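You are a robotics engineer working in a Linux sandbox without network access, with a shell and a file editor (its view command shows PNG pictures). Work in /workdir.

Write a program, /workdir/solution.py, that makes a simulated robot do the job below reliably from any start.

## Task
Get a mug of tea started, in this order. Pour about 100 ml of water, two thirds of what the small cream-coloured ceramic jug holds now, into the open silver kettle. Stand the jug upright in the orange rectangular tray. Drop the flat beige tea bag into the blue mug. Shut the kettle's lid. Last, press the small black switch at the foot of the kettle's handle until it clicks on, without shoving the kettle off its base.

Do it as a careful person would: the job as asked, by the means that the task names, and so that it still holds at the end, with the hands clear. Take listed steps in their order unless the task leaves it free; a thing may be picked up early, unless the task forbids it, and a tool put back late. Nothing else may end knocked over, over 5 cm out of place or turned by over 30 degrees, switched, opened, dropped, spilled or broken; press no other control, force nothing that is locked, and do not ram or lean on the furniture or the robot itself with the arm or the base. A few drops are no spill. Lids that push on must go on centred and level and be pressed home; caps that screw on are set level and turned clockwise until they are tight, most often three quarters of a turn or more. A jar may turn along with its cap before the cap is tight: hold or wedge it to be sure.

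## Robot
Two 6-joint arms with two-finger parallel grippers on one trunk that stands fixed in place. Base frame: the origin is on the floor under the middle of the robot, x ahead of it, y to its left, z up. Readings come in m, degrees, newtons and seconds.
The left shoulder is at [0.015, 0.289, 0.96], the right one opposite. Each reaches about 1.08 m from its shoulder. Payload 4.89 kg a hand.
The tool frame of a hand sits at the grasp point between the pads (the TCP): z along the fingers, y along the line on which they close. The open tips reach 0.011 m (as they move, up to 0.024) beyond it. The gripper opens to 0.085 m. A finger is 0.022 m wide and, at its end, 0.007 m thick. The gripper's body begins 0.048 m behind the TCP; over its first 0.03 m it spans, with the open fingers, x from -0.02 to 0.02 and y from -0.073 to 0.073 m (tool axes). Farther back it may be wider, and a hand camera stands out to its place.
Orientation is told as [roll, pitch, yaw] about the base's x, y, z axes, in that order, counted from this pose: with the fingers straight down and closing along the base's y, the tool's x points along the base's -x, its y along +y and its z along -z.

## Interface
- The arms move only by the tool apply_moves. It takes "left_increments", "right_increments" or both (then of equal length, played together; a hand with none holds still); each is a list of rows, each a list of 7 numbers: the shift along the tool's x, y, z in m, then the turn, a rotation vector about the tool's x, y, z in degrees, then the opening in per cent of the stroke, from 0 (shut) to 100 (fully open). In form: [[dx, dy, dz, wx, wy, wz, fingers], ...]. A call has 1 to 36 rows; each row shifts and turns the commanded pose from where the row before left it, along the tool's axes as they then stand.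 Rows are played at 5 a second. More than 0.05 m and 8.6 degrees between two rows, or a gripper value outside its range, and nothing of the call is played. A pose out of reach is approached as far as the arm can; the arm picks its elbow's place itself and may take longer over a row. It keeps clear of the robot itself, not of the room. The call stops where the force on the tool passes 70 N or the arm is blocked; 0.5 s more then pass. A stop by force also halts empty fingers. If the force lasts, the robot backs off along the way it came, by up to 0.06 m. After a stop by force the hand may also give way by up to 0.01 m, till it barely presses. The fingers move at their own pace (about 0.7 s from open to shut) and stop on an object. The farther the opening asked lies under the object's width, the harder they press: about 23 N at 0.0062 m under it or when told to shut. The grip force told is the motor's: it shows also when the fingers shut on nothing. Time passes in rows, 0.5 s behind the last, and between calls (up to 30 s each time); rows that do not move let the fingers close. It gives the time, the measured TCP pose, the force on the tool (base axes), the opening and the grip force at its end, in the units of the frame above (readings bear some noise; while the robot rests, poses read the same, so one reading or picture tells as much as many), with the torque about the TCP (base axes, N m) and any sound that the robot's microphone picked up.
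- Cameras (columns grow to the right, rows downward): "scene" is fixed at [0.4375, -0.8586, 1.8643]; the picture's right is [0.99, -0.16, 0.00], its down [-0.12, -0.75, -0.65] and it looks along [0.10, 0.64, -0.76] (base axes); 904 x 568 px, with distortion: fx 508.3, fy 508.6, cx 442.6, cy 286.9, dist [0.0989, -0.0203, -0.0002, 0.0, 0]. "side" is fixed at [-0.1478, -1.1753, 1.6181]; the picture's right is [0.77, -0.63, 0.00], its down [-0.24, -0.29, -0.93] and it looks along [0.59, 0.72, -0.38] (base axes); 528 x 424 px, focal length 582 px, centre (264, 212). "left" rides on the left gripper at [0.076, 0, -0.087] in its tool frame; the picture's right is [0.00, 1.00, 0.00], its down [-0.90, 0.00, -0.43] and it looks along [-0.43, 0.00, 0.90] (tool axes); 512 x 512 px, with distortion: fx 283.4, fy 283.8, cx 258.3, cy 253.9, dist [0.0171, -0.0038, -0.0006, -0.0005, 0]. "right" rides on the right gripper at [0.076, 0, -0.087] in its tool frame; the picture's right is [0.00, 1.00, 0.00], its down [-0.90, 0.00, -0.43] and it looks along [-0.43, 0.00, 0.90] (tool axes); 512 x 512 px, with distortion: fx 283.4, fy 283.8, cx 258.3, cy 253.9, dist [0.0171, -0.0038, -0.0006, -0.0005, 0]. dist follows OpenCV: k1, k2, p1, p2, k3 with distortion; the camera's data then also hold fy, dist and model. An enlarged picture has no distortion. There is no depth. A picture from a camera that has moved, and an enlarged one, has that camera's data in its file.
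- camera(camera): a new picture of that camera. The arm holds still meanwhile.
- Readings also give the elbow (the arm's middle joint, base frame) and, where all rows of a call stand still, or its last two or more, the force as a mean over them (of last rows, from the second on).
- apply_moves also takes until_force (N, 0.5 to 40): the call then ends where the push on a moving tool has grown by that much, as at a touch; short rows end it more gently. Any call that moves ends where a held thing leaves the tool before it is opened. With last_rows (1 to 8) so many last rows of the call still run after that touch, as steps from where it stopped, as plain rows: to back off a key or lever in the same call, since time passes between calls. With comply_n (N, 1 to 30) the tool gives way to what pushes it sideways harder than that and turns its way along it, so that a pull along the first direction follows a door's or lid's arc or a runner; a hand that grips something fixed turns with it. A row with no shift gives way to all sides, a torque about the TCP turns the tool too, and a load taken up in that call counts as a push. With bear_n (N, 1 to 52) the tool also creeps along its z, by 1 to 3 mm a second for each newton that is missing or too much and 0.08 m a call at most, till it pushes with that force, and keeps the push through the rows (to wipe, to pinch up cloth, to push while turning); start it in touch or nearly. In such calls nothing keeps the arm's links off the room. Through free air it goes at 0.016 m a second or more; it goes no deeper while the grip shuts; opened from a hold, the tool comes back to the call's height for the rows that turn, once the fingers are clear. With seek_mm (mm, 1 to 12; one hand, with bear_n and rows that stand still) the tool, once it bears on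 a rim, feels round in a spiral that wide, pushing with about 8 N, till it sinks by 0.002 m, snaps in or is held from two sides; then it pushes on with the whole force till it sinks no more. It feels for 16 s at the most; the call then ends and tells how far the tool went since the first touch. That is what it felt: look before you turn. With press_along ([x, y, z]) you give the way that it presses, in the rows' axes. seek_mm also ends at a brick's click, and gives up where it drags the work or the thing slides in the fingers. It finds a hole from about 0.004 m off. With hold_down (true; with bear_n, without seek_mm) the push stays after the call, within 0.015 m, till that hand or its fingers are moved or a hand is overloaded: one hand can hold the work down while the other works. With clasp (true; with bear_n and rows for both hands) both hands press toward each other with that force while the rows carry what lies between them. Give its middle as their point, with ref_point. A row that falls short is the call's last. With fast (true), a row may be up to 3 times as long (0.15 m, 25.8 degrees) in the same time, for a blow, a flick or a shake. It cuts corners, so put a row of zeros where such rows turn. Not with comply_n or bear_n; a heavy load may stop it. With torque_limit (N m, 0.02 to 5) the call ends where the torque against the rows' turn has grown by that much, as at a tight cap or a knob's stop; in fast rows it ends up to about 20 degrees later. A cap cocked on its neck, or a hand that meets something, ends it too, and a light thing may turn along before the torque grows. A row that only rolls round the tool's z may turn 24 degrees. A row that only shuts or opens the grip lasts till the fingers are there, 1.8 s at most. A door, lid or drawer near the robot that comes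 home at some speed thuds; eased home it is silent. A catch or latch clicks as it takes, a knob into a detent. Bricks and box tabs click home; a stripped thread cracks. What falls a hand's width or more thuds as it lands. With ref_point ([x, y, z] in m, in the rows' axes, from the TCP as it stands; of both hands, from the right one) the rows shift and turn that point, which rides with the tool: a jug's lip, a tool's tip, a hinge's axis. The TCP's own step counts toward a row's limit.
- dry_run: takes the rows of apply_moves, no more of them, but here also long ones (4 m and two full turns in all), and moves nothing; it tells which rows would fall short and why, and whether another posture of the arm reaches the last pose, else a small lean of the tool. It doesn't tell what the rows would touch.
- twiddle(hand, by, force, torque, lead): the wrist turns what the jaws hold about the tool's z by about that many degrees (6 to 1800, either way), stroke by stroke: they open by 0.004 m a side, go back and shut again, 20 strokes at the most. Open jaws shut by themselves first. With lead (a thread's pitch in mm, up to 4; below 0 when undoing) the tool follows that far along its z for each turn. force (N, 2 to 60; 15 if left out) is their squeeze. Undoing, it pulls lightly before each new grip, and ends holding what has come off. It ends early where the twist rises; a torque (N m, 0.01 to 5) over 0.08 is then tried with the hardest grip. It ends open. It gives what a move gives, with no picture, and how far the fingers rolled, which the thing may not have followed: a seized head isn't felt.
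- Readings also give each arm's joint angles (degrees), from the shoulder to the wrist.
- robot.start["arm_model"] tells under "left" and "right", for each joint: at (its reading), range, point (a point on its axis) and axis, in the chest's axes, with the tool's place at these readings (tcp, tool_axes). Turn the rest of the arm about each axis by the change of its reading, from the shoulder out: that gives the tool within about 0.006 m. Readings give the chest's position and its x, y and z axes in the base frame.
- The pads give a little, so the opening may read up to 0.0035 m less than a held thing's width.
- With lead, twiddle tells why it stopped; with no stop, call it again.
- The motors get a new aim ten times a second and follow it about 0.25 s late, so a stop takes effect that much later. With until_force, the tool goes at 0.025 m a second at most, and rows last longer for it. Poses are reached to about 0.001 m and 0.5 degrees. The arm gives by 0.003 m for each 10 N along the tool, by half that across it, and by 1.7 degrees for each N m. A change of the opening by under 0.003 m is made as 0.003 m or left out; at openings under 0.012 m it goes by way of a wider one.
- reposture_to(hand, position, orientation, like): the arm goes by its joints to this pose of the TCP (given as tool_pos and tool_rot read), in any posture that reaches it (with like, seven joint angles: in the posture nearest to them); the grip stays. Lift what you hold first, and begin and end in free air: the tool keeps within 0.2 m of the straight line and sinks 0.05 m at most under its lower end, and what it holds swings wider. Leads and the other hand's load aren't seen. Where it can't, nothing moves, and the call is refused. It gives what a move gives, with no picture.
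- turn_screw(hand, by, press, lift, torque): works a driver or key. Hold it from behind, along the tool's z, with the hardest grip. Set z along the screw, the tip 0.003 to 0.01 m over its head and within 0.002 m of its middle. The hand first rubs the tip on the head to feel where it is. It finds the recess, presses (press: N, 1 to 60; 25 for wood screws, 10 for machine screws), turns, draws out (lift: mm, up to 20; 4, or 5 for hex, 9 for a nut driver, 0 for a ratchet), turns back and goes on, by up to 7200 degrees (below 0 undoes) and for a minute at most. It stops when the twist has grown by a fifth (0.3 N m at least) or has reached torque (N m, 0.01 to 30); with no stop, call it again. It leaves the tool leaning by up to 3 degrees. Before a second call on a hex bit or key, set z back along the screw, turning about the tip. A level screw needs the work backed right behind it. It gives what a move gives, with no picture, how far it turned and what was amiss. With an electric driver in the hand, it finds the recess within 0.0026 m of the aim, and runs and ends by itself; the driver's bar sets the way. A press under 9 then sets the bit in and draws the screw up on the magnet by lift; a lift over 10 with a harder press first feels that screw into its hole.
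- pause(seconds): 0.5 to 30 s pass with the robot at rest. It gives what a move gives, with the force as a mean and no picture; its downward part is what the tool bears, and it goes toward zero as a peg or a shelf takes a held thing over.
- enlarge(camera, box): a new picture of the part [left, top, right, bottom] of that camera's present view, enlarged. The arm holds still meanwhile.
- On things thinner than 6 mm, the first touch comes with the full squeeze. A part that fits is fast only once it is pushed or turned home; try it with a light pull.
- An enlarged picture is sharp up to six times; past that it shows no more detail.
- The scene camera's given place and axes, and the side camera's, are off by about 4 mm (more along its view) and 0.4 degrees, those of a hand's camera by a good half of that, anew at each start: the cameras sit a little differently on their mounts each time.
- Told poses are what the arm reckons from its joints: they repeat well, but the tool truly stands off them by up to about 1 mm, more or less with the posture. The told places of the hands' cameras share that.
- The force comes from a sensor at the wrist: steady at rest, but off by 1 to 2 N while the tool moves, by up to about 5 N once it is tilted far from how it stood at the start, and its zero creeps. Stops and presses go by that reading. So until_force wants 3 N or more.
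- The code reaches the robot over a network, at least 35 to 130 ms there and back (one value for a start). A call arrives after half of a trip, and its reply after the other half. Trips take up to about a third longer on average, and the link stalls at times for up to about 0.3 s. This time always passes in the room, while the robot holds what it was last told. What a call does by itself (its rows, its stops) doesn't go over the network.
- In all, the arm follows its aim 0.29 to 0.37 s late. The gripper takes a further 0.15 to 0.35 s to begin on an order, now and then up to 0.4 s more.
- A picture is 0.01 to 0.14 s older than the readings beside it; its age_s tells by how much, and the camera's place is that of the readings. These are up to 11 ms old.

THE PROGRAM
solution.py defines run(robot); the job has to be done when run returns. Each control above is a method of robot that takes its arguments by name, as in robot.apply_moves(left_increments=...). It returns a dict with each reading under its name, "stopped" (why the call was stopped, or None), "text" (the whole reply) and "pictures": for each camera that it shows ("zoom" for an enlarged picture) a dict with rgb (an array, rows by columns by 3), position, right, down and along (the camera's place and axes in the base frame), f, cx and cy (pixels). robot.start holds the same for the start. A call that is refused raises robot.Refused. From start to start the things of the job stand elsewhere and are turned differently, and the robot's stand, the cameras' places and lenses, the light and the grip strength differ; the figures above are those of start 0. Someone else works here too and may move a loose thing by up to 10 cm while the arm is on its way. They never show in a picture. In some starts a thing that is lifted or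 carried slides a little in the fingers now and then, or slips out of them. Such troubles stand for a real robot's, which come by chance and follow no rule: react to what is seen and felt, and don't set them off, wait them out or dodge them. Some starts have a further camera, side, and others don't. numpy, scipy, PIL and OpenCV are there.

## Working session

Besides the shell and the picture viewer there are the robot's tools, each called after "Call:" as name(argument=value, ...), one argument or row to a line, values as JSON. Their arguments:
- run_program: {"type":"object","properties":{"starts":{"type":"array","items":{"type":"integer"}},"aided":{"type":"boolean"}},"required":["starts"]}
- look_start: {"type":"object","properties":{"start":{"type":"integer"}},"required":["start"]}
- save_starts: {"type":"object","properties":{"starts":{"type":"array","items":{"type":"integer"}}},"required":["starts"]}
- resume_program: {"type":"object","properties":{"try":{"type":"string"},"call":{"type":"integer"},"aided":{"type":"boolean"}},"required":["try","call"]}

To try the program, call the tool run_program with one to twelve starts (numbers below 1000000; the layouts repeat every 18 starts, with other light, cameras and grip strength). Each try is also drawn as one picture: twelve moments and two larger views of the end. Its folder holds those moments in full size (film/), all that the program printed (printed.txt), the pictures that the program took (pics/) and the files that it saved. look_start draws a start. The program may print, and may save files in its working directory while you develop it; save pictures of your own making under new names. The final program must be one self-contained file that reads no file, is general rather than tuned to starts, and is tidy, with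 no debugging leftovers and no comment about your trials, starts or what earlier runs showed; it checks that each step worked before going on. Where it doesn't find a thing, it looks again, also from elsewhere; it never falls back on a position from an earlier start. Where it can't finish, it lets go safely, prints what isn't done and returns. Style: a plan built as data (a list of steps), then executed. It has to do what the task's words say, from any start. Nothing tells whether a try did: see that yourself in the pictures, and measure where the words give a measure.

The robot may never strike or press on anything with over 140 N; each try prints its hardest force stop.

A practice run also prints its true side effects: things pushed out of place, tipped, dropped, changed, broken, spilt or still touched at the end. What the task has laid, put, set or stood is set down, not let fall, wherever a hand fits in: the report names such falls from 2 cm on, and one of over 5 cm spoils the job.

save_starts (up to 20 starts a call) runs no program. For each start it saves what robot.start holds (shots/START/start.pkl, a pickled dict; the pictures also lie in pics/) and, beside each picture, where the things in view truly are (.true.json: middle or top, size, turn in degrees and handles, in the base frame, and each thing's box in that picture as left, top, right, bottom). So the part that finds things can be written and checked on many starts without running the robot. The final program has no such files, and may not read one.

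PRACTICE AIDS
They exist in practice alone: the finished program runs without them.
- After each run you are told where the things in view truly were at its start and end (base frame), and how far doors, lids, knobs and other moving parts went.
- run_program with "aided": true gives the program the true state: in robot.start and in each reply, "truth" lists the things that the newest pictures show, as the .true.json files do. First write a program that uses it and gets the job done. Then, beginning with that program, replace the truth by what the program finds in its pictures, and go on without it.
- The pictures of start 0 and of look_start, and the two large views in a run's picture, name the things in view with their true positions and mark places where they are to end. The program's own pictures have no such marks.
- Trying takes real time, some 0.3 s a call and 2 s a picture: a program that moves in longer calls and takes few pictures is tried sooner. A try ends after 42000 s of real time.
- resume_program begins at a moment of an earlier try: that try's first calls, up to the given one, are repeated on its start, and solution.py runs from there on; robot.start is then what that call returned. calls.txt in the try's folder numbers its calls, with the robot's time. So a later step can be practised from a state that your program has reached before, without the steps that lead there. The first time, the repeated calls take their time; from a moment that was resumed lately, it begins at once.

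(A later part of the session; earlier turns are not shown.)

```bash
cd /workdir; cat src/b_view.py
```

```text
# ---------------------------------------------------------------- pictures

# Weights on the logarithms of red, green and blue. All but the first hardly change between light and shade.
BRIGHT = np.array([1, 1, 1]) / 3
CREAM = np.array([-0.5, 1, -0.5])
WARM = np.array([1.0, 0, -1])
BEIGE = CREAM + 0.15 * WARM + 0.035 * BRIGHT


class View:
    """A picture with the geometry of its camera."""

    def __init__(self, picture, correction=0.0):
        self.rgb = np.asarray(picture["rgb"])
        self.eye = np.array(picture["position"], float) + correction
        self.axes = np.array([picture["right"], picture["down"], picture["along"]], float)
        self.focal = np.array([picture["f"], picture.get("fy", picture["f"])], float)
        self.centre = np.array([picture["cx"], picture["cy"]], float)
        self.dist = np.array(picture.get("dist", np.zeros(5)), float)
        self.masked, self.channels = None, {}

    def project(self, points):
        local = (np.asarray(points, float) - self.eye) @ self.axes.T
        flat = np.clip(local[..., :2] / np.maximum(local[..., 2:], 1e-3), -1.6, 1.6)
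        if self.dist.any():
            squared = (flat ** 2).sum(-1, keepdims=True)
            flat = flat * (1 + self.dist[0] * squared + self.dist[1] * squared ** 2)
        return flat * self.focal + self.centre

    def channel(self, colour, blur):
        """The picture in one colour, blurred by about so many pixels."""
        key = (*colour, max(round(2 * blur) / 2, 1))
        if key not in self.channels:
            plane = np.log(cv2.GaussianBlur(self.rgb.astype(np.float32), (0, 0), 1) + 8) @ np.float32(colour)
            if self.masked is not None:
                plane[self.masked] = np.median(plane[~self.masked])
            self.channels[key] = cv2.GaussianBlur(plane, (0, 0), key[-1])
        return self.channels[key]

    def plain(self):
        """This view with what is dark, glaring or of a strong colour painted over in the worktop's colour."""
        bright, warm = self.channel(BRIGHT, 1), self.channel(WARM, 1)
        lit = bright > np.percentile(bright, 70) - 0.9
        strong = np.abs(warm - np.median(warm[lit])) > 0.2
        masked = ndimage.binary_dilation(~lit | strong | (self.rgb.max(-1) > 249), iterations=3)
        view = copy.copy(self)
        view.masked, view.channels = None if masked.all() else masked, {}
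        return view

    def sample(self, colour, points, blur):
        """The colour at these points, blurred over the length blur; NaN outside the picture."""
        distance = np.linalg.norm(points.reshape(-1, 3).mean(0) - self.eye)
        pixels = np.moveaxis(self.project(points)[..., ::-1], -1, 0)
        plane = self.channel(colour, blur * self.focal[0] / distance)
        return ndimage.map_coordinates(plane, pixels, order=1, cval=np.nan)

    def agreement(self, cues, at, axes, blur):
        """How well (-1 to 1) the picture shows the cues of a thing with these axes, for each of the places at.

        Up to a quarter of the cues may lie outside the picture without counting against the thing.
        """
        def colours(cue, points):
            return self.sample(cue.colour, at[..., None, :] + points @ axes.T, blur)

        marks = np.concatenate([cue.mark(colours(cue, cue.high) - colours(cue, cue.low)) for cue in cues], -1)
        return np.nansum(marks, -1) / np.maximum(np.isfinite(marks).sum(-1), 0.75 * marks.shape[-1])


@dataclass
class Cue:
    """At each of the points high, a thing shows more of the colour than at its partner in low, by 1 or so."""
    colour: np.ndarray
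    high: np.ndarray
    low: np.ndarray
    mark: Callable = np.tanh


def either_way(difference):
    return np.tanh(np.abs(difference))


def circle(radius, height, middle=0.0, spread=180.0):
    count = round(spread / 5)
    return radius * az(middle + spread * (2 * np.arange(count) + 1 - count) / count) + height * Z


def round_edge(colour, radius, height, gap, *arc):
    """A level circle, or an arc of it, with more of the colour inside than outside."""
    return Cue(colour, circle(radius - gap, height, *arc), circle(radius + gap, height, *arc))


def line_edge(colour, corners, eye, left, right):
    """Along the line through corners: more of the colour this far to its left than that far to its right."""
    corners = np.array(corners)
    line = np.linspace(corners[:-1], corners[1:], 8, axis=1)[:, 1:-1]
    aside = np.cross(np.diff(corners, axis=0)[:, None], line - eye).reshape(-1, 3)
    line, aside = line.reshape(-1, 3), aside / np.linalg.norm(aside, axis=1, keepdims=True)
    return Cue(colour, line + left * aside, line - right * aside)


def box_outline(colour, size, height, gap, eye):
    """The outline, as seen from eye, of a low box that has more of the colour than its surroundings."""
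    along = np.linspace(-0.4, 0.4, 9)[:, None]
    out = np.repeat(az(np.arange(0.0, 360, 90)), len(along), 0)
    points = (out / 2 + np.tile(along, (4, 1)) * np.cross(Z, out)) * (*size, 0)
    points[:, 2] = np.where(((eye - points) * out).sum(1) > 0, 0, height)
    return Cue(colour, points - gap * out, points + gap * out)


# A pattern gives a thing's cues, in its own axes, for a gap between their points and a place of the camera.

def fingers_pattern(gap, eye):
    """The dark tips of the open fingers."""
    return [line_edge(-BRIGHT / 0.7, corners, eye, gap, gap) for corners in (FINGERTIP, FINGERTIP[::-1] * (1, -1, 1))]


def jug_pattern(gap, eye):
    """The bright cream lip, and the grey water in the throat."""
    rim, inside, outside = (circle(JUG_RIM + side * (gap + 0.002), JUG_HEIGHT - 0.0023) for side in (0, -1, 1))
    return [Cue(CREAM / 0.02, rim, inside), Cue(CREAM / 0.02, rim, outside),
            Cue(BRIGHT / 0.1, rim, inside), Cue(BRIGHT / 0.1, rim, outside), Cue(-WARM / 0.05, rim, outside),
            round_edge(-WARM / 0.08, JUG_THROAT, JUG_NECK, gap)]


def held_jug_pattern(gap, eye):
    """About the middle of its top: the inner edge of the lip, its outline, and the near edge of the throat."""
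    return [round_edge(-CREAM / 0.02, 0.029, -0.0015, gap),
            replace(round_edge(BRIGHT / 0.15, JUG_LIP, -0.0025, gap, 0, 120), mark=either_way),
            round_edge(-WARM / 0.15, JUG_THROAT, -0.0285, gap, 180, 90)]


def mug_pattern(gap, eye):
    """The blue rim."""
    rim, inside, outside = (circle(MUG_RADIUS - 0.001 + side * (gap + 0.0015), MUG_HEIGHT - 0.001)
                            for side in (0, -1, 1))
    return [Cue(-WARM / 0.35, rim, inside), Cue(-WARM / 0.35, rim, outside)]


def tray_pattern(gap, eye):
    return [box_outline(WARM / 0.9, TRAY_SIZE, TRAY_HEIGHT, gap + 0.002, eye)]


def bag_pattern(gap, eye):
    """Its outline, and its middle against what lies round it, which holds for a crumpled bag too."""
    middle, around = circle(0.012, BAG_HEIGHT), circle(0.042, 0)
    return [box_outline(CREAM / 0.02, BAG_SIZE, BAG_HEIGHT / 2, gap + 0.001, eye),
            Cue(CREAM / 0.02, middle, around)]


def kettle_body_pattern(gap, eye):
    """The near edges of the black base, of the silver wall and of the dark mouth."""
    front = heading_of(eye)
    return [round_edge(-BRIGHT / 0.5, 0.091, -0.001, gap, front, 75),
            round_edge(BRIGHT / 0.5, 0.081, 0.029, gap, front, 75),
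            round_edge(-BRIGHT / 0.5, 0.052, KETTLE_RIM + 0.0045, 2.5 * gap, front, 45)]


def kettle_pattern(gap, eye):
    return kettle_body_pattern(gap, eye) + [line_edge(-BRIGHT / 0.3, corners, eye, gap - 0.012, gap + 0.012)
                                            for corners in (KETTLE_HANDLE, KETTLE_HANDLE[::-1])]


def paddle_pattern(gap, eye):
    """About the point to be pressed: the black paddle against the brown shade under it."""
    return [line_edge(colour, PADDLE, eye, gap, gap) for colour in (-BRIGHT / 0.3, -WARM / 0.15)]


def best_fit(views, pattern, near, within, gap, angles=(0.0,), swing=0.0,
             frame=lambda angle: turn(Z, angle), level=True, least_gap=0.0015, avoid=()):
    """Where a pattern fits the views best: on a grid of places and angles, and then on ever finer ones."""
    best, step = Thing(near), gap
    for _ in range(4):
        steps = np.arange(-round(within / step), round(within / step) + 1) * step
        shifts = np.stack(np.meshgrid(steps, steps, 0.0 if level else steps), -1).reshape(-1, 3)
        spots = best.at + shifts[np.linalg.norm(shifts, axis=1) < within + step]
        scores = np.array([sum(view.agreement(pattern(gap, (view.eye - best.at) @ axes), spots, axes, gap / 2)
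                               for view in views) for axes in map(frame, angles)])
        for place in avoid:
            scores[:, np.linalg.norm((spots - place)[:, :2], axis=1) < 0.06] = -1
        i, k = np.unravel_index(scores.argmax(), scores.shape)
        best = Thing(spots[k], angles[i], scores[i, k] / len(views))
        within, step, gap = 1.5 * step, step / 2, max(gap / 2, least_gap)
        angles, swing = best.heading + np.unique(swing * np.linspace(-1, 1, 7)), swing / 2
    return best


@dataclass
class Kind:
    """How a kind of thing is recognised, and from where it is looked at."""
    pattern: Callable
    gap: float              # between the points of a cue
    least: float            # the least score that counts
    height: float
    radius: float
    distance: float         # of the camera
    dip: float = 84.0       # of the fingers
    angle_step: float = 0   # between the headings that are tried, if it is not round
    pale: bool = False      # it differs little from the worktop, and other things may pass for it


KINDS = {
    "jug": Kind(jug_pattern, 0.002, 0.26, JUG_HEIGHT, 0.05, 0.17),
    "mug": Kind(mug_pattern, 0.003, 0.3, MUG_HEIGHT, 0.05, 0.17),
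    "tray": Kind(tray_pattern, 0.006, 0.45, TRAY_HEIGHT, 0.12, 0.3, dip=66, angle_step=7.5),
    "tea bag": Kind(bag_pattern, 0.004, 0.35, BAG_HEIGHT, 0.05, 0.215, angle_step=18, pale=True),
}


def find(name, view, near, within, others=()):
    """The named thing if the view shows it near a place, else None. A wide search is coarser and stricter."""
    kind, wide = KINDS[name], 1.3 if within > 0.2 else 1
    angles = np.arange(0, 180, kind.angle_step or 180.0)
    thing = best_fit([view.plain() if kind.pale else view], kind.pattern, near, within, wide * kind.gap,
                     angles, kind.angle_step / 2, avoid=others if kind.pale else ())
    return thing if thing.score > wide * kind.least else None


def camera_correction(pos, rot, view):
    """How far a hand's camera sits from where it is said to, in tool axes: it shows by the open fingers."""
    seen = best_fit([view], fingers_pattern, pos, 0.011, 0.0012, frame=lambda _: rot, level=False, least_gap=0.0005)
    return rot.T @ (pos - seen.at) * (seen.score > 0.45)


def handle_heading(views, at):
    """Where the jug's handle points: it is a cream stripe with sharp edges."""
    arc = np.radians(np.linspace(20, 70, 12))[:, None]
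    line = (0.034 + 0.023 * np.sin(arc)) * X + (0.059 + 0.024 * np.cos(arc)) * Z
    cues = [cue for side in (Y, -Y) for cue in (
        Cue(CREAM / 0.02, line + 0.002 * side, line + 0.0075 * side),
        Cue(BRIGHT / 0.06, line + 0.0033 * side, line + 0.005 * side, mark=either_way))]
    return max(np.arange(0.0, 360, 2), key=lambda heading: sum(
        view.agreement(cues, at, turn(Z, heading), 0.0004) for view in views))


def fit_held_jug(view, foot, axes, pivot):
    """The foot and axes of a held jug, which may have slid and swung about the line pivot, and the fit's score."""
    top = best_fit([view], held_jug_pattern, foot + JUG_HEIGHT * axes[:, 2], 0.017, 0.0018, np.arange(-21.0, 22, 3), 6,
                   frame=lambda angle: turn(pivot, angle) @ axes, level=False, least_gap=0.0007)
    axes = turn(pivot, top.heading) @ axes
    return top.at - JUG_HEIGHT * axes[:, 2], axes, top.score


def water_level(view, foot, axes):
    """The height of the water in the upright jug, or None: it shows where its far edge meets the wall."""
    levels = np.arange(0.008, 0.068, 0.00025)
    scores = [view.agreement([round_edge(-WARM / 0.2, radius, level, 0.0008, 0, 45)], foot, axes, 0.0003)
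              for level, radius in zip(levels, np.interp(levels, *JUG_INSIDE.T))]
    return float(levels[np.argmax(scores)]) if max(scores) > 0.2 else None


def shows_bag_in_mug(view, mug):
    """Whether something beige lies on the part of the mug's grey bottom that the camera sees."""
    bottom = mug.at + np.concatenate([circle(radius, 0.012) for radius in (0.006, 0.013, 0.019, 0.024)])
    mouth = bottom + (MUG_HEIGHT - 0.012) * (view.eye - bottom) / (view.eye - bottom)[:, 2:]
    seen = bottom[np.linalg.norm((mouth - mug.at)[:, :2], axis=1) < MUG_RADIUS - 0.007]
    low, high = np.nanpercentile(view.sample(BEIGE, seen, 0.0015), (10, 80))
    return high - low > 0.03


def shows_lid_shut(view, kettle):
    """Whether the black knob of the lid, seen from the side, ends where it does when the lid is down."""
    knob, above = (view.sample(BRIGHT, np.array([lid_knob(kettle, 0, clear) for clear in heights]), 0.0005)
                   for heights in ((-0.009, -0.007, -0.005), (0.006, 0.009, 0.012)))
    return above.min() - knob.mean() > 0.4


def shows_lamp(view):
    """Whether the blue lamp in the kettle's switch is lit."""
    warm = view.channel(WARM, 2)
    return np.median(warm) - warm.min() > 1
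```

```bash
cd /workdir; cat src/c_steps.py
```

```text
# ---------------------------------------------------------------- water in the jug

JUG_LEVELS = np.arange(JUG_INSIDE[0, 0], JUG_HEIGHT, 0.0005) + 0.00025
JUG_RADII = np.interp(JUG_LEVELS, *JUG_INSIDE.T)


def volume_at(level):
    return float(np.interp(level, JUG_LEVELS, np.cumsum(np.pi * JUG_RADII ** 2) * 500))


def volume_kept(tilt):
    """What the jug can hold when it is tipped by tilt."""
    sin, cos = np.sin(np.radians(tilt)), np.cos(np.radians(tilt))
    weir = (JUG_LEVELS * cos - JUG_RADII * sin)[JUG_LEVELS > JUG_NECK].max()
    cut = np.clip((JUG_LEVELS * cos - weir) / (sin * JUG_RADII), -1, 1)
    return float((JUG_RADII ** 2 * (np.arccos(cut) - cut * np.sqrt(1 - cut ** 2))).sum() * 500)


def tilt_keeping(volume):
    tilts = np.arange(88.0, 20.0, -1.0)
    return float(np.interp(volume, [volume_kept(t) for t in tilts], tilts))


# ---------------------------------------------------------------- the job

ASKED = 100.0               # to be poured, if that is two thirds of what the jug holds
POUR_DIP = 32.0             # of the left hand's fingers on the jug's neck
POUR_SIDE = 62.0            # the jug tips this far to the right of where those fingers point
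POUR_FROM_HANDLE = -40.0    # heading of the pour, counted from the kettle's handle
CARRY_DIP = 50.0            # of the right hand's fingers on the jug's neck
HANDLE_ASIDE = 20.0         # the jug's handle points this far to the left of the pouring fingers
SWITCH_AIMS = [(157.5, 33.5), (155.5, 33), (153.5, 32.5), (152, 32.5), (151, 35.5)]   # (from the handle, dip)
STATIONS = [[(0.52, y) for y in (-0.46, -0.19, 0.08, 0.38)],            # to look over the worktop from,
            [(0.56, y) for y in (0.52, 0.22, -0.1, -0.33, -0.6)]]       # in a first and a second round
PAST_FINGERS = [96, 30, 416, 300]       # parts of a hand camera's picture
PAST_JUG = [76, 30, 436, 215]
WIDE_AHEAD = [0, 0, 512, 340]


class Job:
    """The robot, what is known of the things, and the steps."""

    def __init__(self, robot):
        self.robot, self.reply, self.heard = robot, robot.start, set()
        self.left, self.right = Arm(self, "left"), Arm(self, "right")
        self.things = {}
        self.kettle = None
        self.holder = None          # the arm that has the jug
        self.in_hand = None         # the held jug's foot and axes, in tool axes
        self.taken_by = 0.0         # heading of the fingers when they took the jug
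        self.filled = None          # what the jug held at first
        self.water = None           # what it holds now
        self.tilt = None            # how far it is tipped to pour
        self.lid_down = self.switched_on = False

    def wait(self, seconds):
        self.note(self.robot.pause(seconds=seconds))

    def note(self, reply):
        self.reply = reply
        self.heard.update(str(reply.get("heard") or "").replace(",", " ").split())
        return reply

    # ---- finding the things

    def clear_for(self, arm):
        """Take the other arm out of this one's way."""
        (self.left if arm is self.right else self.right).park()

    def scan(self, x, y):
        """A view of the worktop from high up, and the middle of what it shows."""
        arm = self.left if y > 0 else self.right
        self.clear_for(arm)
        arm.travel(np.array([x, y, COUNTER + 0.43]), aim(0, 80))
        return arm.look(PAST_FINGERS), np.array([x + 0.02, y, COUNTER])

    def search(self, names=tuple(KINDS)):
        """Look over the whole worktop for things, and once more from elsewhere if one is missing."""
        for stations in STATIONS:
            scans, missing = [self.scan(x, y) for x, y in stations], []
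            for name in names:
                others = [thing.at for other, thing in self.things.items() if other != name]
                found = [thing for view, middle in scans if (thing := find(name, view, middle, 0.25, others))]
                if found:
                    self.things[name] = max(found, key=lambda thing: thing.score)
                else:
                    missing.append(name)
            if not missing:
                return
            names = missing
        raise Trouble("cannot find the " + " or the ".join(names))

    def sight(self, arm, name, within):
        """Look for a thing where it was last seen; give what is found there, or None."""
        kind, at = KINDS[name], self.things[name].at
        return find(name, arm.look_at(at + kind.height * Z, kind.radius + within), at, within)

    def inspect(self, arm, name):
        """Find a thing exactly, with the camera above it. Search for it if it has gone."""
        kind = KINDS[name]
        for _ in range(4):
            self.clear_for(arm)
            was = self.things[name]
            rot = aim(arm.plane(was.at), kind.dip)
            arm.travel(was.at + kind.height * Z - rot @ (CAMERA + kind.distance * SIGHT), rot)
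            thing = self.sight(arm, name, 0.025)
            if thing:
                self.things[name] = thing
                if apart(thing.at, was.at) < 0.012:
                    return thing
            else:
                self.search([name])
        raise Trouble(f"cannot get a good look at the {name}")

    def confirm(self, arm, name):
        """A last look from close by: give the thing's place, which must still be where it was."""
        thing = self.sight(arm, name, 0.015)
        if not thing or apart(thing.at, self.things[name].at) > 0.01:
            raise Trouble(f"the {name} is no longer where it was")
        return thing.at

    def spot_kettle(self, arm):
        """The kettle's rough place, as seen from the front."""
        for y in arm.sign * np.array([0.17, 0.4, -0.05]):
            arm.travel(np.array([0.53, y, COUNTER + 0.32]), aim(0, 40))
            kettle = best_fit([arm.look(WIDE_AHEAD)], kettle_body_pattern, np.array([0.85, y, COUNTER]), 0.25, 0.005)
            if kettle.score > 0.33:
                return kettle
        raise Trouble("cannot find the kettle")

    def locate_kettle(self, arm, headings):
        """Find the kettle and its handle exactly, looking along each of the headings."""
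        self.clear_for(arm)
        known, self.kettle = self.kettle, None
        near = (known or self.spot_kettle(arm)).at
        views = []
        for heading in headings:
            arm.travel(near - 0.23 * az(heading) + 0.3 * Z, aim(heading, 48))
            views.append(arm.look_at(near + 0.14 * Z, 0.19))
        kettle = best_fit(views, kettle_pattern, near, 0.025, 0.004, np.arange(-180.0, 180, 4), 4)
        if kettle.score < 0.38:
            raise Trouble("cannot get a good look at the kettle")
        if known and apart(known.at, kettle.at) < 0.008:
            kettle = Thing((known.at + kettle.at) / 2, kettle.heading + wrap(known.heading - kettle.heading) / 2)
        self.kettle = kettle

    # ---- handling the jug

    def turn_jug(self, heading):
        """Pinch the jug's lip from above, and turn it on the spot till its handle points along heading."""
        arm, jug = self.right, self.things["jug"]
        middle, swing = arm.plane(jug.at), wrap(heading - jug.heading)
        yaw = middle - swing / 2 + wrap(jug.heading - middle + swing / 2, 180)
        yaw -= np.clip(yaw - middle + swing / 2, -15, 15) if abs(swing) > 130 else 0
        pinch = (JUG_HEIGHT - 0.004) * Z
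        arm.travel(jug.at + pinch + 0.045 * Z + 0.04 * az(yaw), upright(yaw))
        at = self.confirm(arm, "jug")
        arm.go(at + pinch + 0.035 * Z, upright(yaw))
        arm.go(at + pinch, upright(yaw), step=0.012)
        arm.set_grip(0)
        if not 0.058 < arm.opening < 0.07:
            raise Trouble("the fingers missed the jug's lip")
        arm.shift(0.008 * Z, 0.004)
        arm.go(at + pinch + 0.008 * Z, upright(yaw + swing), step=0.012, swing=5)
        arm.touch(-0.012 * Z, 4)
        arm.set_grip(STROKE)
        arm.shift(0.06 * Z)

    def present_jug(self, approach, slack):
        """See that the jug's handle points away from the fingers that are to take it; give their heading."""
        arm = self.right
        for _ in range(3):
            jug, views = self.inspect(arm, "jug"), []
            for aside in (0.04, -0.08):
                arm.shift(aside * arm.rot[:, 1])
                views.append(arm.look_at(jug.at + JUG_NECK * Z, JUG_HANDLE + 0.005))
            jug.heading = handle_heading(views, jug.at)
            heading = approach(jug)
            if abs(wrap(jug.heading - heading - HANDLE_ASIDE / 2)) < slack:
                return heading
            self.turn_jug(heading + HANDLE_ASIDE)
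        raise Trouble("the jug's handle is in the way")

    def pouring_approach(self, jug):
        """The heading by which the left hand, whose wrist hangs low, keeps clear of the mug."""
        def room(heading):
            rot, points = aim(heading, POUR_DIP), []
            for back in (0.0, 0.035, 0.07):
                tcp = jug.at + JUG_NECK * Z - back * rot[:, 2]
                wrist, joint, across = self.left.last_joints(tcp, rot)
                corners = [tcp - 0.07 * rot[:, 2], wrist, joint + 0.55 * (joint - wrist), joint + 0.16 * across]
                points.extend(np.linspace(corners[:-1], corners[1:], 8))
            return min(distance_to(points, self.things["mug"].at, MUG_RADIUS, MUG_HEIGHT), 0.07)

        return max(self.left.plane(jug.at) - np.arange(22, 73, 10), key=room)

    def carrying_approach(self, jug):
        middle = self.right.plane(jug.at)
        return middle - np.clip(wrap(middle - jug.heading), 22, 60)

    def take_jug(self, arm, heading, dip):
        """Take the jug by its neck, with the camera on top and looking into it, and lift it a little."""
        rot = aim(heading, dip, 180)
        to_grasp = JUG_NECK * Z - 0.005 * rot[:, 2]
        self.clear_for(arm)
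        arm.travel(self.things["jug"].at + to_grasp - 0.06 * rot[:, 2], rot)
        at = self.confirm(arm, "jug")
        arm.go(at + to_grasp, rot, step=0.015)
        arm.set_grip(0)
        if not 0.054 < arm.opening < 0.066:
            raise Trouble("the fingers missed the jug's neck")
        self.holder, self.taken_by = arm, heading
        self.in_hand = (arm.rot.T @ (at - arm.pos), arm.rot.T @ turn(Z, heading))
        arm.shift(0.015 * Z, 0.005)
        self.check_hold()

    def check_hold(self):
        """See how the jug sits in the fingers now; give the picture and the jug's foot and axes."""
        arm = self.holder
        if arm.opening < 0.045:
            raise Trouble("the jug has slipped out of the fingers")
        foot, axes = arm.pos + arm.rot @ self.in_hand[0], arm.rot @ self.in_hand[1]
        view = arm.look_at(foot + 0.095 * axes[:, 2], 0.042)
        foot, axes, score = fit_held_jug(view, foot, axes, arm.rot[:, 1])
        if score < 0.3:
            raise Trouble("cannot see how the jug sits in the fingers")
        self.in_hand = (arm.rot.T @ (foot - arm.pos), arm.rot.T @ axes)
        return view, foot, axes

    def holding(self, foot, axes):
        """The tool's pose that gives the held jug this foot and these axes."""
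        rot = axes @ self.in_hand[1].T
        return foot - rot @ self.in_hand[0], rot

    def carry(self, foot, heading, step=0.02):
        self.holder.go(*self.holding(foot, turn(Z, heading)), step=step, swing=4)

    def set_jug_down(self, at, heading):
        """Lower the jug onto a place; it must meet nothing before it gets there."""
        arm = self.holder
        self.carry(at + 0.055 * Z, heading, 0.012)
        self.check_hold()
        self.carry(at + 0.05 * Z, heading, 0.007)
        planned = arm.pos[2] - 0.05
        if not arm.touch(-0.065 * Z, 4, 0.0015) or arm.pos[2] > planned + 0.016:
            arm.shift(0.03 * Z, 0.01)
            raise Trouble("the jug did not meet the ground where it should")
        arm.set_grip(STROKE)
        self.holder = None
        self.things["jug"] = Thing(at)
        arm.shift(-0.07 * arm.rot[:, 2], 0.015)

    def put_jug_back(self):
        """Stand the jug where it was taken from."""
        at = self.things["jug"].at
        self.carry(at + 0.14 * Z, self.taken_by)
        self.set_jug_down(at, self.taken_by)

    # ---- pouring

    def tipped(self, tilt):
        """The tool's pose with the jug tipped by tilt, on its way from before the kettle to over its mouth."""
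        heading = self.kettle.heading + POUR_FROM_HANDLE
        axes = turn(az(heading + 90), tilt) @ turn(Z, heading + POUR_SIDE)
        short = np.interp(tilt, [35, 50, 62], [0.04, 0.017, 0.012])
        above = np.interp(tilt, [0, 20, 35, 50, 62, 84], [0.1, 0.115, 0.095, 0.076, 0.064, 0.05])
        before = np.interp(tilt, [0, 20, 35], [0.14, 0.07, 0])
        mouth = self.kettle.at + KETTLE_RIM * Z - 0.006 * az(self.kettle.heading)
        lip = mouth + above * Z - short * az(heading) - before * X
        return self.holding(lip - axes @ (JUG_LIP * az(-POUR_SIDE) + JUG_HEIGHT * Z), axes)

    def gauge(self):
        """Hold the jug upright before the kettle, and measure the water in it."""
        self.water = None
        for _ in range(3):
            self.left.go(*self.tipped(0), step=0.02, swing=4)
            self.wait(2)
            view, foot, axes = self.check_hold()
            level = water_level(view, foot, axes)
            if level and axes[2, 2] > np.cos(np.radians(2.5)):
                self.water = volume_at(level)
                self.filled = self.filled or self.water
                return
        raise Trouble("cannot see how much water is in the jug")

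    def to_keep(self):
        """What is to stay in the jug."""
        return self.filled - (ASKED + 2 / 3 * self.filled) / 2

    def enough_poured(self):
        return self.water is not None and self.water < self.to_keep() + 12

    def pour(self):
        """Tip the jug as far as its shape asks for what is to stay in it; farther if that was not enough."""
        arm = self.left
        if self.holder is None:
            self.locate_kettle(arm, (-35, 15))
            self.take_jug(arm, self.present_jug(self.pouring_approach, 25), POUR_DIP)
            arm.shift(0.17 * Z, 0.02)
        self.gauge()
        if self.enough_poured():
            return
        start, end = tilt_keeping(self.water) - 6, tilt_keeping(self.to_keep())
        if self.tilt:
            end = max(end, self.tilt + min(end - tilt_keeping(self.water), 5))
        arm.follow([self.tipped(tilt) for tilt in np.linspace(4, start, 12)], step=0.018, swing=4)
        self.check_hold()
        arm.go(*self.tipped(start), step=0.005, swing=1.5)
        arm.follow([self.tipped(tilt) for tilt in np.linspace(start, end, 36)])
        self.wait(3)
        self.tilt = end
        arm.follow([self.tipped(tilt) for tilt in np.linspace(end, 0, 20)], step=0.02, swing=5)
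        self.gauge()

    # ---- the jug into the tray

    def jug_in_tray(self):
        if self.holder:
            return False
        tray = self.inspect(self.right, "tray")
        return room_in_tray(tray, self.inspect(self.right, "jug").at) > JUG_BELLY - 0.01

    def move_jug(self):
        """Carry the jug to the tray, look once more where that stands, and set the jug down in it."""
        arm = self.right
        if self.holder is None:
            self.take_jug(arm, self.present_jug(self.carrying_approach, 35), CARRY_DIP)
            arm.shift(0.055 * Z, 0.02)
        for _ in range(3):
            tray = self.things["tray"]
            heading = arm.plane(tray.at) - 25
            self.carry(tray.at - 0.1 * az(heading) + 0.08 * Z, heading)
            self.check_hold()
            seen = find("tray", arm.look(PAST_JUG), tray.at, 0.13)
            if not seen:
                break
            if apart(seen.at, tray.at) < 0.008:
                spot = self.spot_in_tray(tray, heading + self.things["jug"].heading - self.taken_by)
                self.carry(spot + 0.076 * Z, heading)
                self.set_jug_down(spot, heading)
                return
            self.things["tray"] = seen
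        self.put_jug_back()
        raise Trouble("the tray is no longer where it was")

    def spot_in_tray(self, tray, handle):
        """A place in the tray for the jug, out from under the forearm's later way to the switch."""
        forearm = self.right.forearm(*self.switch_pose(None))[0]
        spots = [tray.at + turn(Z, tray.heading) @ (x, y, TRAY_FLOOR)
                 for x in np.arange(-0.02, 0.021, 0.005) for y in np.arange(-0.05, 0.051, 0.005)]

        def merit(spot):
            room = min(room_in_tray(tray, spot) - JUG_BELLY, room_in_tray(tray, spot + JUG_HANDLE * az(handle)) + 0.004)
            under = distance_to(forearm, spot, JUG_LIP, JUG_HEIGHT)
            return 10 * min(room, 0.009) + min(under, 0.06) + 0.1 * room - 0.01 * apart(spot, tray.at)

        return max(spots, key=merit)

    # ---- the tea bag into the mug

    def peer_into_mug(self):
        mug = self.things["mug"]
        return shows_bag_in_mug(self.left.look_at(mug.at + MUG_HEIGHT * Z, MUG_RADIUS), mug)

    def bag_in_mug(self):
        self.inspect(self.left, "mug")
        return self.peer_into_mug()

    def take_bag(self):
        """Pinch the soft tea bag up by its long edges; give the pose in which it was lifted.

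        Close to the mug, the hand turns its flat side to that instead.
        """
        arm = self.left
        arm.set_grip(0.062)
        bag = self.inspect(arm, "tea bag")
        middle, mug = arm.plane(bag.at), self.things["mug"]
        cramped = apart(bag.at, mug.at) < 0.12
        rot = upright(heading_of(mug.at - bag.at) if cramped else middle + wrap(bag.heading - middle, 180))
        arm.go(bag.at + 0.13 * Z, rot)
        arm.go(bag.at + 0.06 * Z, rot, step=0.02)
        arm.go(self.confirm(arm, "tea bag") + 0.055 * Z, rot, step=0.01)
        if not arm.touch(-0.044 * Z, 4) or arm.pos[2] > COUNTER + 0.032:
            raise Trouble("the fingers did not get down to the worktop")
        for rise, width in ((0.0035, 0.04), (0.0025, 0.0175)):      # the fingertips come forward as they shut
            arm.shift(rise * Z, 0.003)
            arm.set_grip(width)
        for width in (0.014, 0.0105, 0.007, 0.0035):
            if arm.squeeze < 6:
                arm.set_grip(width)
        arm.shift(0.02 * Z, 0.01)
        if arm.squeeze < 1:
            raise Trouble("the fingers missed the tea bag")
        return arm.pos, rot

    def move_bag(self):
        """Let the tea bag go inside the mug's mouth; open the fingers wider if it clings to them."""
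        arm, taken = self.left, self.take_bag()
        try:
            mug = self.inspect(arm, "mug")
        except Trouble:
            arm.travel(*taken)
            raise
        rim, rot = mug.at + MUG_HEIGHT * Z, upright(arm.plane(mug.at))
        for height, width in ((0.013, 0.044), (0.03, STROKE)):
            arm.go(rim + 0.075 * Z, rot)
            arm.go(rim + height * Z, rot, step=0.012)
            arm.set_grip(width)
            arm.go(rim + 0.1 * Z, rot)
            if self.peer_into_mug():
                return

    # ---- the kettle

    def shut_lid(self):
        """Push the lid over by its knob, then press the knob down till the catch takes."""
        arm = self.right
        self.locate_kettle(arm, (10, 45))
        rot = aim(self.kettle.heading + 123, 30)
        front = -0.16 * az(self.kettle.heading + 110)
        behind, *arc = [lid_knob(self.kettle, angle, clear) - (SHUT_TIP - 0.005) * rot[:, 2] for angle, clear in
                        ((LID_OPEN, 0.035), *((angle, 0.011) for angle in (LID_OPEN, 72, 62, 52, 42, 30)))]
        on_top = lid_knob(self.kettle, 2, 0.012) - lowest_corner(rot)
        arm.set_grip(0)
        arm.go(behind + front, rot)
        arm.enter(behind, rot)
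        arm.trail = [(on_top + 0.025 * Z + offset, rot, 0.03) for offset in (front, 0)]
        arm.follow([(point, rot) for point in arc], step=0.004)
        arm.go(on_top, rot, step=0.012)
        pressed = arm.press(0.026, 48)
        arm.leave()
        view = arm.look_at(self.kettle.at + (KETTLE_RIM + 0.04) * Z, 0.09)
        self.lid_down = pressed and shows_lid_shut(view, self.kettle)

    def paddle(self):
        return self.kettle.at + SWITCH_OUT * az(self.kettle.heading + SWITCH_TURN) + SWITCH_UP * Z

    def switch_pose(self, jug):
        """The pose on the pressed paddle: far round the handle, as the arm's reach and the jug under it allow."""
        for heading, dip in SWITCH_AIMS:
            rot = aim(self.kettle.heading + heading, dip, 134)
            pos = self.paddle() - 0.006 * Z - lowest_corner(rot)
            forearm, span = self.right.forearm(pos, rot)
            if span < 0.808 and (not jug or distance_to(forearm, jug.at, JUG_LIP, JUG_HEIGHT) > 0.043):
                break
        return pos, rot

    def press_switch(self):
        """Reach round the kettle's handle from behind it, push the paddle down, and see that its lamp is lit."""
        arm, kettle = self.right, self.kettle
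        rot = self.switch_pose(self.things["jug"])[1]
        above = 0.008 * Z - lowest_corner(rot)
        back = self.paddle() + above + 0.085 * (Z - az(kettle.heading + 160))
        arm.set_grip(0)
        arm.go(back + 0.06 * Z - 0.18 * X, rot)
        arm.enter(back + 0.03 * Z - 0.04 * X, rot)
        arm.enter(back, rot)
        view = arm.look_at(self.paddle(), 0.05)
        if not shows_lamp(view):
            paddle = best_fit([view], paddle_pattern, self.paddle(), 0.012, 0.002,
                              (kettle.heading + SWITCH_TURN,), least_gap=0.001)
            if paddle.score < 0.25:
                arm.leave()
                self.locate_kettle(arm, (10, 45))
                raise Trouble("cannot see the switch")
            arm.enter(paddle.at + above, rot, step=0.008)
            arm.press(0.024, 30)
            arm.leave(2)
            view = arm.look_at(self.paddle(), 0.05)
        self.switched_on = shows_lamp(view)
        arm.leave()

    # ---- troubles, and the end

    def clear_hands(self):
        for arm in (self.right, self.left):
            arm.park()

    def recover(self):
        """After a trouble: free the hands, but for one that still has the jug."""
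        self.wait(1.5)
        if self.holder and self.holder.opening < 0.045:
            self.holder = None
        for arm in (self.right, self.left):
            if arm.trail:
                arm.leave()
            elif arm is not self.holder:
                arm.set_grip(STROKE)
                if arm.pos[2] < COUNTER + 0.15:
                    arm.shift(-0.06 * arm.rot[:, 2], 0.015)

    def give_up(self):
        if self.holder:
            self.put_jug_back()
        self.clear_hands()


@dataclass
class Step:
    """What is to be done, how it is done, and how it is known to be done."""
    what: str
    action: Callable
    done: Callable


PLAN = [
    Step("find the things", Job.search, lambda job: len(job.things) == len(KINDS)),
    Step("pour the water into the kettle", Job.pour, Job.enough_poured),
    Step("put the jug down for the other hand", Job.put_jug_back, lambda job: job.holder is None),
    Step("stand the jug in the tray", Job.move_jug, Job.jug_in_tray),
    Step("drop the tea bag into the mug", Job.move_bag, Job.bag_in_mug),
    Step("shut the kettle's lid", Job.shut_lid, lambda job: job.lid_down),
    Step("press the kettle's switch", Job.press_switch, lambda job: job.switched_on),
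    Step("take the hands away", Job.clear_hands, lambda job: job.left.parked and job.right.parked),
]
TRIES = 4


def guarded(job, action):
    """What an action gives, or None after a trouble, which is told and recovered from."""
    try:
        return action(job)
    except (Trouble, job.robot.Refused) as trouble:
        print(f"Trouble: {trouble}")
        with suppress(Trouble, job.robot.Refused):
            job.recover()
        return None


def carry_out(job, step):
    """Do a step till it is seen to be done; tell whether it is."""
    for _ in range(TRIES):
        done = guarded(job, step.done)
        if done:
            return True
        if done is not None:
            guarded(job, step.action)
    return bool(guarded(job, step.done))


def run(robot):
    job = Job(robot)
    for index, step in enumerate(PLAN):
        if not carry_out(job, step):
            guarded(job, Job.give_up)
            print("Not done:", "; ".join(rest.what for rest in PLAN[index:]))
            return
        print("Done:", step.what)
```

```bash
cd /workdir; ls runs/021_start1010; cat runs/021_start1010/printed.txt; sed -n 120,215p runs/021_start1010/calls.txt | cut -c1-220
```

```text
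calls.txt
film.png
printed.txt
solution.py
Done: find the things
Done: pour the water into the kettle
Done: put the jug down for the other hand
Done: stand the jug in the tray
Trouble: the fingers missed the tea bag
Trouble: cannot get a good look at the tea bag
Done: drop the tea bag into the mug
Done: shut the kettle's lid
Done: press the kettle's switch
Done: take the hands away
120 243.4 s apply_moves
121 247.0 s apply_moves
122 248.4 s apply_moves
123 248.5 s enlarge
124 250.0 s apply_moves
125 251.6 s apply_moves
126 251.8 s enlarge
127 252.9 s apply_moves
128 260.9 s apply_moves
129 262.6 s apply_moves
130 263.8 s apply_moves
131 265.8 s apply_moves
132 266.8 s apply_moves
133 269.0 s apply_moves
134 271.7 s apply_moves
135 274.1 s apply_moves
136 276.2 s pause
137 277.6 s apply_moves
138 279.8 s apply_moves
139 281.4 s apply_moves
140 283.0 s apply_moves
141 286.6 s apply_moves
142 287.6 s apply_moves
143 287.7 s enlarge
144 287.9 s enlarge
145 289.9 s apply_moves
146 290.9 s apply_moves
147 295.4 s apply_moves
148 297.6 s apply_moves
149 297.8 s enlarge
150 299.3 s apply_moves
151 300.5 s apply_moves
152 301.8 s apply_moves
153 302.0 s enlarge
154 303.6 s apply_moves
155 304.6 s apply_moves
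156 306.0 s apply_moves
157 306.3 s enlarge
158 307.8 s apply_moves
159 308.8 s apply_moves
160 310.2 s apply_moves
161 310.4 s enlarge
162 312.7 s pause
163 314.1 s apply_moves
164 315.9 s apply_moves
165 317.4 s apply_moves
166 321.0 s apply_moves
167 322.0 s apply_moves
168 322.1 s enlarge
169 322.3 s enlarge
170 324.1 s apply_moves
171 325.1 s apply_moves
172 328.8 s apply_moves
173 330.2 s apply_moves
174 330.4 s enlarge
175 331.9 s apply_moves
176 333.1 s apply_moves
177 334.4 s apply_moves
178 334.6 s enlarge
179 336.1 s apply_moves
180 337.1 s apply_moves
181 338.5 s apply_moves
182 338.6 s enlarge
183 341.4 s apply_moves
184 342.9 s apply_moves
185 343.1 s enlarge
186 344.2 s apply_moves
187 352.2 s apply_moves
188 353.9 s apply_moves
189 355.1 s apply_moves
190 361.3 s apply_moves
191 362.3 s apply_moves
192 364.5 s apply_moves
193 366.3 s apply_moves
194 367.7 s apply_moves
195 369.7 s apply_moves
196 373.1 s apply_moves
197 374.0 s apply_moves
198 374.2 s enlarge
199 375.4 s apply_moves
200 377.4 s apply_moves
201 379.4 s apply_moves
202 380.8 s apply_moves
203 380.9 s enlarge
204 382.2 s apply_moves
205 383.2 s apply_moves
206 383.3 s enlarge
207 383.5 s enlarge
208 384.5 s apply_moves
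209 386.7 s apply_moves
210 391.1 s apply_moves
211 391.2 s enlarge
212 393.2 s apply_moves
213 393.4 s enlarge
214 396.4 s apply_moves
215 397.9 s apply_moves
```

View /workdir/runs/021_start1010/film.png

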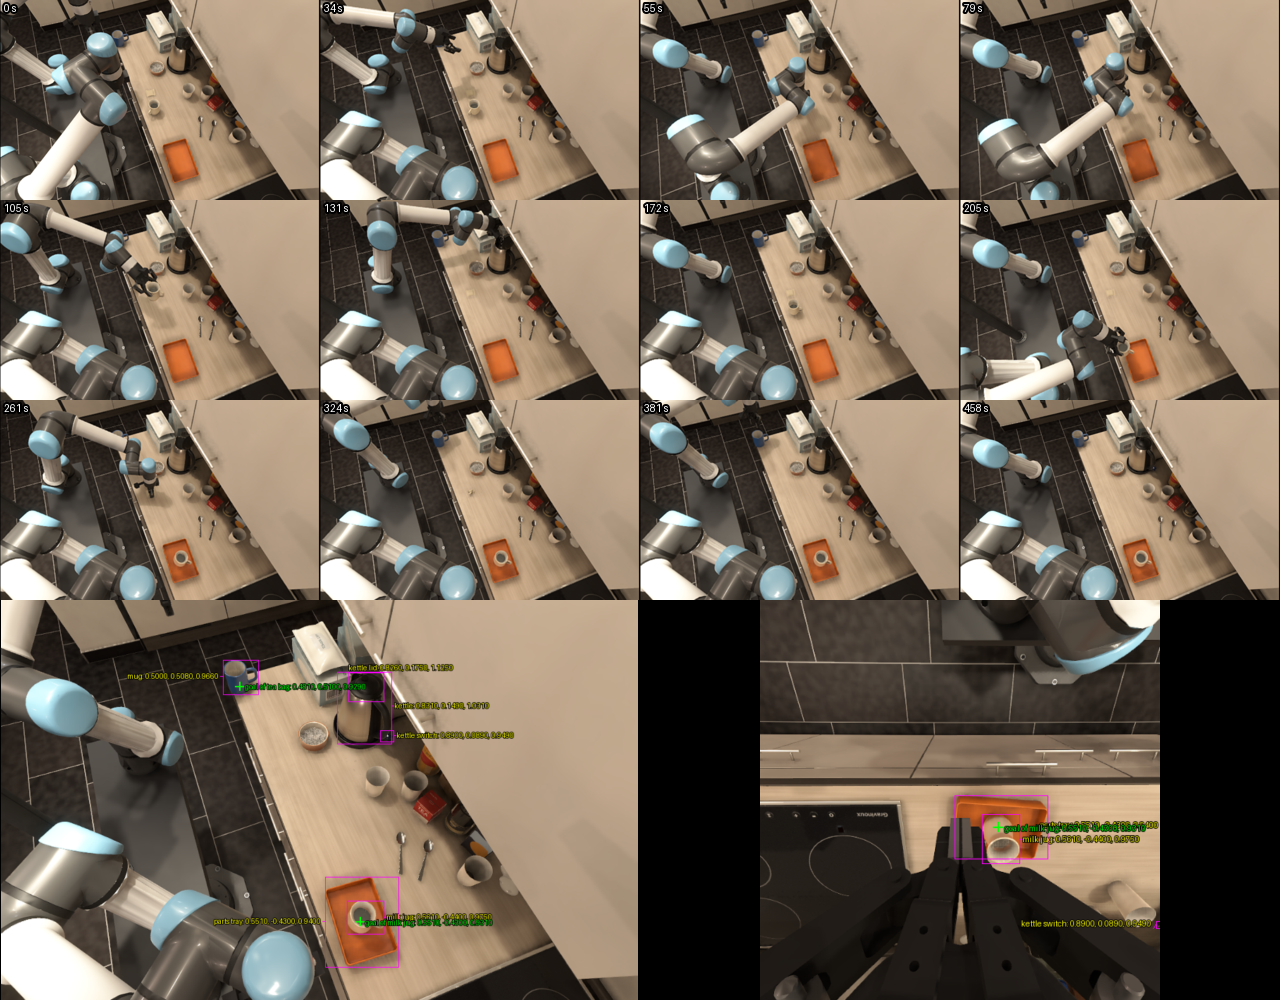

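```bash
cd /workdir/src; cat build.sh; for f in z_res0.py z_res.py z_log.py z_aid.py z_fault.py; do echo "## $f"; cat $f; done; sed -n 120,150p ../runs/021_start1011/calls.txt; cat ../runs/021_start1011/printed.txt
```

```text
#!/bin/bash
cd /workdir/src
cat a_head.py b_view.py c_steps.py "$@" > ../solution.py
python3 -m py_compile ../solution.py && echo built
## z_res0.py
_arm=Arm.__init__
def arm_init(self,job,side):
    st=job.robot.start
    if side not in st['pictures']: st['pictures']=dict(st['pictures'],**job.robot.r.camera(camera=side)['pictures'])
    _arm(self,job,side)
Arm.__init__=arm_init
def cam_pose(eye,target):
    a=(target-eye)/np.linalg.norm(target-eye); r=-np.cross(a,Z); r/=np.linalg.norm(r); d=np.cross(a,r)
    C=np.array([[0,1,0],[-0.903,0,-0.4295],[-0.4295,0,0.903]]).T
    R=np.array([r,d,a]).T@C.T
    return eye-R@CAMERA,R
## z_res.py
def watch(job):
    a=job.left; a.grip=100*0.062/STROKE; home=a.pos.copy()
    def see(tag):
        a.look([156,200,356,400]); print(tag,a.pos,a.opening,a.reading('gripper_force'),TRUTH['tea bag']['centre'])
    for w in (0.026,0.02,0.015):
        for rise, width in ((0.0035, 0.04), (0.002, w)):
            a.shift(rise * Z, 0.003); a.set_grip(width)
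        a.shift(0.04*Z,0.01); see('held %g'%w)
        a.follow([(a.pos+d,a.rot) for d in(0.05*Y+0.03*Z,-0.03*Y,0*Y)],step=0.04); see('moved')
        a.shift(-0.036*Z,0.01); a.set_grip(0.062); a.shift(0.03*Z); see('let go')
        b=true_thing('tea bag'); a.go(b.at+0.027*Z,a.rot,step=0.01); a.touch(-0.016*Z,4)
PLAN[:]=[('watch',watch)]
## z_log.py


# ================================================================ development aid: errors against the truth
TRUE_NAME = {'jug': 'milk jug', 'tray': 'parts tray', 'mug': 'mug', 'tea bag': 'tea bag'}
def say(*a): print('%4d' % LOG['job'].reply['t'], *a)
def err(thing, true_name, period=0):
    if true_name not in TRUTH: return 'no truth'
    t = true_thing(true_name)
    return 'e%.1f' % (1000 * apart(thing.at, t.at)) + (' a%.1f' % wrap(thing.heading - t.heading, period) if period else '')
_best_fit = best_fit
def best_fit(views, pattern, near, within, *a, **k):
    b = _best_fit(views, pattern, near, within, *a, **k); n = pattern.__name__[:-8]
    tn = {'jug': 'milk jug', 'tray': 'parts tray', 'mug': 'mug', 'bag': 'tea bag', 'kettle': 'kettle', 'kettle_body': 'kettle'}.get(n)
    LOG.setdefault('fits', []).append('%s%s %.2f %s' % (n, '*' if within > .2 else '', b.score, err(b, tn, {'tray': 180, 'bag': 180, 'kettle': 360}.get(n, 0)) if tn else ('%.0f' % b.heading if n == 'held_jug' else '')))
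    return b
_hh = handle_heading
def handle_heading(views, at):
    h = _hh(views, at); LOG['fits'].append('handle a%.0f' % wrap(h - true_thing('milk jug').heading)); return h
_wl = water_level
def water_level(view, foot, axes):
    h = _wl(view, foot, axes); LOG['fits'].append('LEVEL %s %s' % (h and round(h, 4), h and round(volume_at(h)))); return h
for _n in ('shows_bag_in_mug', 'shows_lid_shut', 'shows_lamp'):
    def _w(*a, _f=globals()[_n], _n=_n):
        r = _f(*a); LOG['fits'].append('%s %d' % (_n[6:], r)); return r
    globals()[_n] = _w
_carry_out = carry_out
def carry_out(job, step):
    r = _carry_out(job, step); fits = LOG.pop('fits', []); LOG['fits'] = []
    with open('fits.txt', 'a') as f: print('%4d' % job.reply['t'], step.what[:14], '|', '; '.join(fits), 'tilt %s' % job.tilt if 'pour' in step.what else '', file=f)
    return r
## z_aid.py


# ================================================================ development aid
import pickle, sys
np.set_printoptions(precision=4, suppress=True)
TRUTH = {}; LOG = {'n': 0}
def absorb(reply):
    for t in reply.get('truth') or []:
        old = TRUTH.get(t['name'])
        if old and t['name'] in ('milk jug', 'parts tray', 'mug', 'tea bag', 'kettle') and apart(old['centre'], np.array(t['centre'])) > 0.012 and not (t['name'] == 'milk jug' and LOG['job'].holder) and old['centre'][2] < 1.04 and t['centre'][2] < 1.04 and apart(old['centre'], np.array(t['centre'])) > (0.028 if t['name'] == 'milk jug' else 0.012) and t['name'] != 'tea bag':
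            print('   moved', t['name'], old['centre'], old.get('yaw'), '->', t['centre'], t.get('yaw'), 't', LOG['job'].reply['t'], 'L', LOG['job'].left.pos.round(2), 'R', LOG['job'].right.pos.round(2))
        TRUTH[t['name']] = t
def true_thing(name):
    t = TRUTH[name]; c = np.r_[t['centre'][:2], COUNTER]
    if name == 'milk jug': return Thing(c - 0.0125 * az(t['yaw'] + 90.), t['yaw'] + 90.)
    if name == 'kettle': return Thing(c - 0.0295 * az(t['yaw']), t['yaw'])
    if name == 'mug': return Thing(c - 0.0195 * az(t['yaw']), t['yaw'])
    if name == 'tea bag':
        q = np.array(t['corners']); d = max((q[0] - q[1], q[1] - q[2]), key=np.linalg.norm)
        return Thing(c, heading_of(d))
    return Thing(c, t['yaw'])
class Spy:
    def __init__(s, robot):
        s.r = robot; s.start = dict(robot.start); s.Refused = robot.Refused
        s.start.setdefault('arm_model', {'left': {'point': [[0.06, 0.42, 0]]}, 'right': {'point': [[0.06, -0.42, 0]]}})
    def __getattr__(s, k):
        f = getattr(s.r, k)
        def g(**kw):
            r = f(**kw); absorb(r)
            if k in ('camera', 'enlarge'):
                fs = []
                for i in range(1, 6): fs.append(sys._getframe(i).f_code.co_name)
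                tag = [fr for fr in fs if fr not in ('g', '<genexpr>', 'look', 'look_at', 'sight', '<lambda>', '<listcomp>')][0]
                if 'sight' in fs: tag += '-' + sys._getframe(fs.index('sight') + 1).f_locals['name'].split()[-1]
                p = r['pictures']['zoom' if k == 'enlarge' else kw['camera']]
                pickle.dump({'pic': p, 'cam': kw['camera'], 'truth': dict(TRUTH), 'seen': [t['name'] for t in r.get('truth') or []], 'corr': getattr(LOG['job'], kw['camera']).correction if hasattr(LOG['job'], kw['camera']) else 0, 'held': LOG['job'].holder and LOG['job'].in_hand,
                             'state': {a: b for a, b in LOG['job'].reply.items() if a not in ('pictures', 'truth', 'arm_model')}}, open('%03d_%s_%s%s.pkl' % (LOG['n'], tag, kw['camera'][0], 'z' if k == 'enlarge' else ''), 'wb'))
                LOG['n'] += 1
            elif r.get('stopped') and 'as much as was asked' not in r['stopped']: print('   stop:', r['stopped'])
            if r.get("heard") and "click" not in r["heard"]: print("   heard", r["heard"], r["t"])
            return r
        return g
_init = Job.__init__
def init(self, robot):
    LOG['job'] = self; _init(self, Spy(robot)); absorb(robot.start)
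Job.__init__ = init
## z_fault.py


# ================================================================ development aid: made-up faults
ONCE = set()
def once(k):
    if k in ONCE: return False
    ONCE.add(k); say('FAULT', k); return True
def nudge(job, name, d): job.things[name].at = job.things[name].at + d
_take = Job.take_jug
def take_jug(job, arm, heading, dip):
    if arm is job.left and once('jug belief'): nudge(job, 'jug', np.array([0.03, 0.06, 0]))
    _take(job, arm, heading, dip)
    if arm is job.right and once('jug slips'):
        arm.set_grip(0.075); arm.shift(0.06 * Z); arm.set_grip(0)
    elif arm is job.right and once('tray belief'): nudge(job, 'tray', np.array([0.06, -0.06, 0]) * (1 if job.things['tray'].at[0] < 0.62 else -1))
Job.take_jug = take_jug
_bag = Job.take_bag
def take_bag(job):
    if once('bag belief'): nudge(job, 'tea bag', np.array([0.0, -0.08, 0]))
    r = _bag(job)
    if once('mug belief'): nudge(job, 'mug', np.array([0.02, -0.09, 0]))
    return r
Job.take_bag = take_bag
_press = Arm.press
def press(arm, depth, limit):
    r = _press(arm, depth, limit); say('press', r, arm.force)
    if once('press %g' % limit): raise Trouble('made up')
    return r
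Arm.press = press
120 255.1 s apply_moves
121 258.3 s apply_moves
122 259.8 s apply_moves
123 259.9 s enlarge
124 261.5 s apply_moves
125 263.2 s apply_moves
126 263.3 s enlarge
127 264.5 s apply_moves
128 272.5 s apply_moves
129 274.0 s apply_moves
130 275.3 s apply_moves
131 278.0 s apply_moves
132 279.1 s apply_moves
133 281.8 s apply_moves
134 284.4 s apply_moves
135 286.2 s apply_moves
136 287.6 s apply_moves
137 289.7 s apply_moves
138 292.0 s apply_moves
139 294.2 s apply_moves
140 296.4 s apply_moves
141 298.6 s pause
142 300.0 s apply_moves
143 302.5 s apply_moves
144 304.1 s apply_moves
145 305.8 s apply_moves
146 308.8 s apply_moves
147 309.8 s apply_moves
148 310.0 s enlarge
149 310.2 s enlarge
150 312.1 s apply_moves
Done: find the things
Done: pour the water into the kettle
Done: put the jug down for the other hand
Done: stand the jug in the tray
Trouble: the left arm was stopped: stopped in row 8 (left hand): the held thing left the tool; the commanded pose is now the measured one
Done: drop the tea bag into the mug
Done: shut the kettle's lid
Done: press the kettle's switch
Done: take the hands away
```

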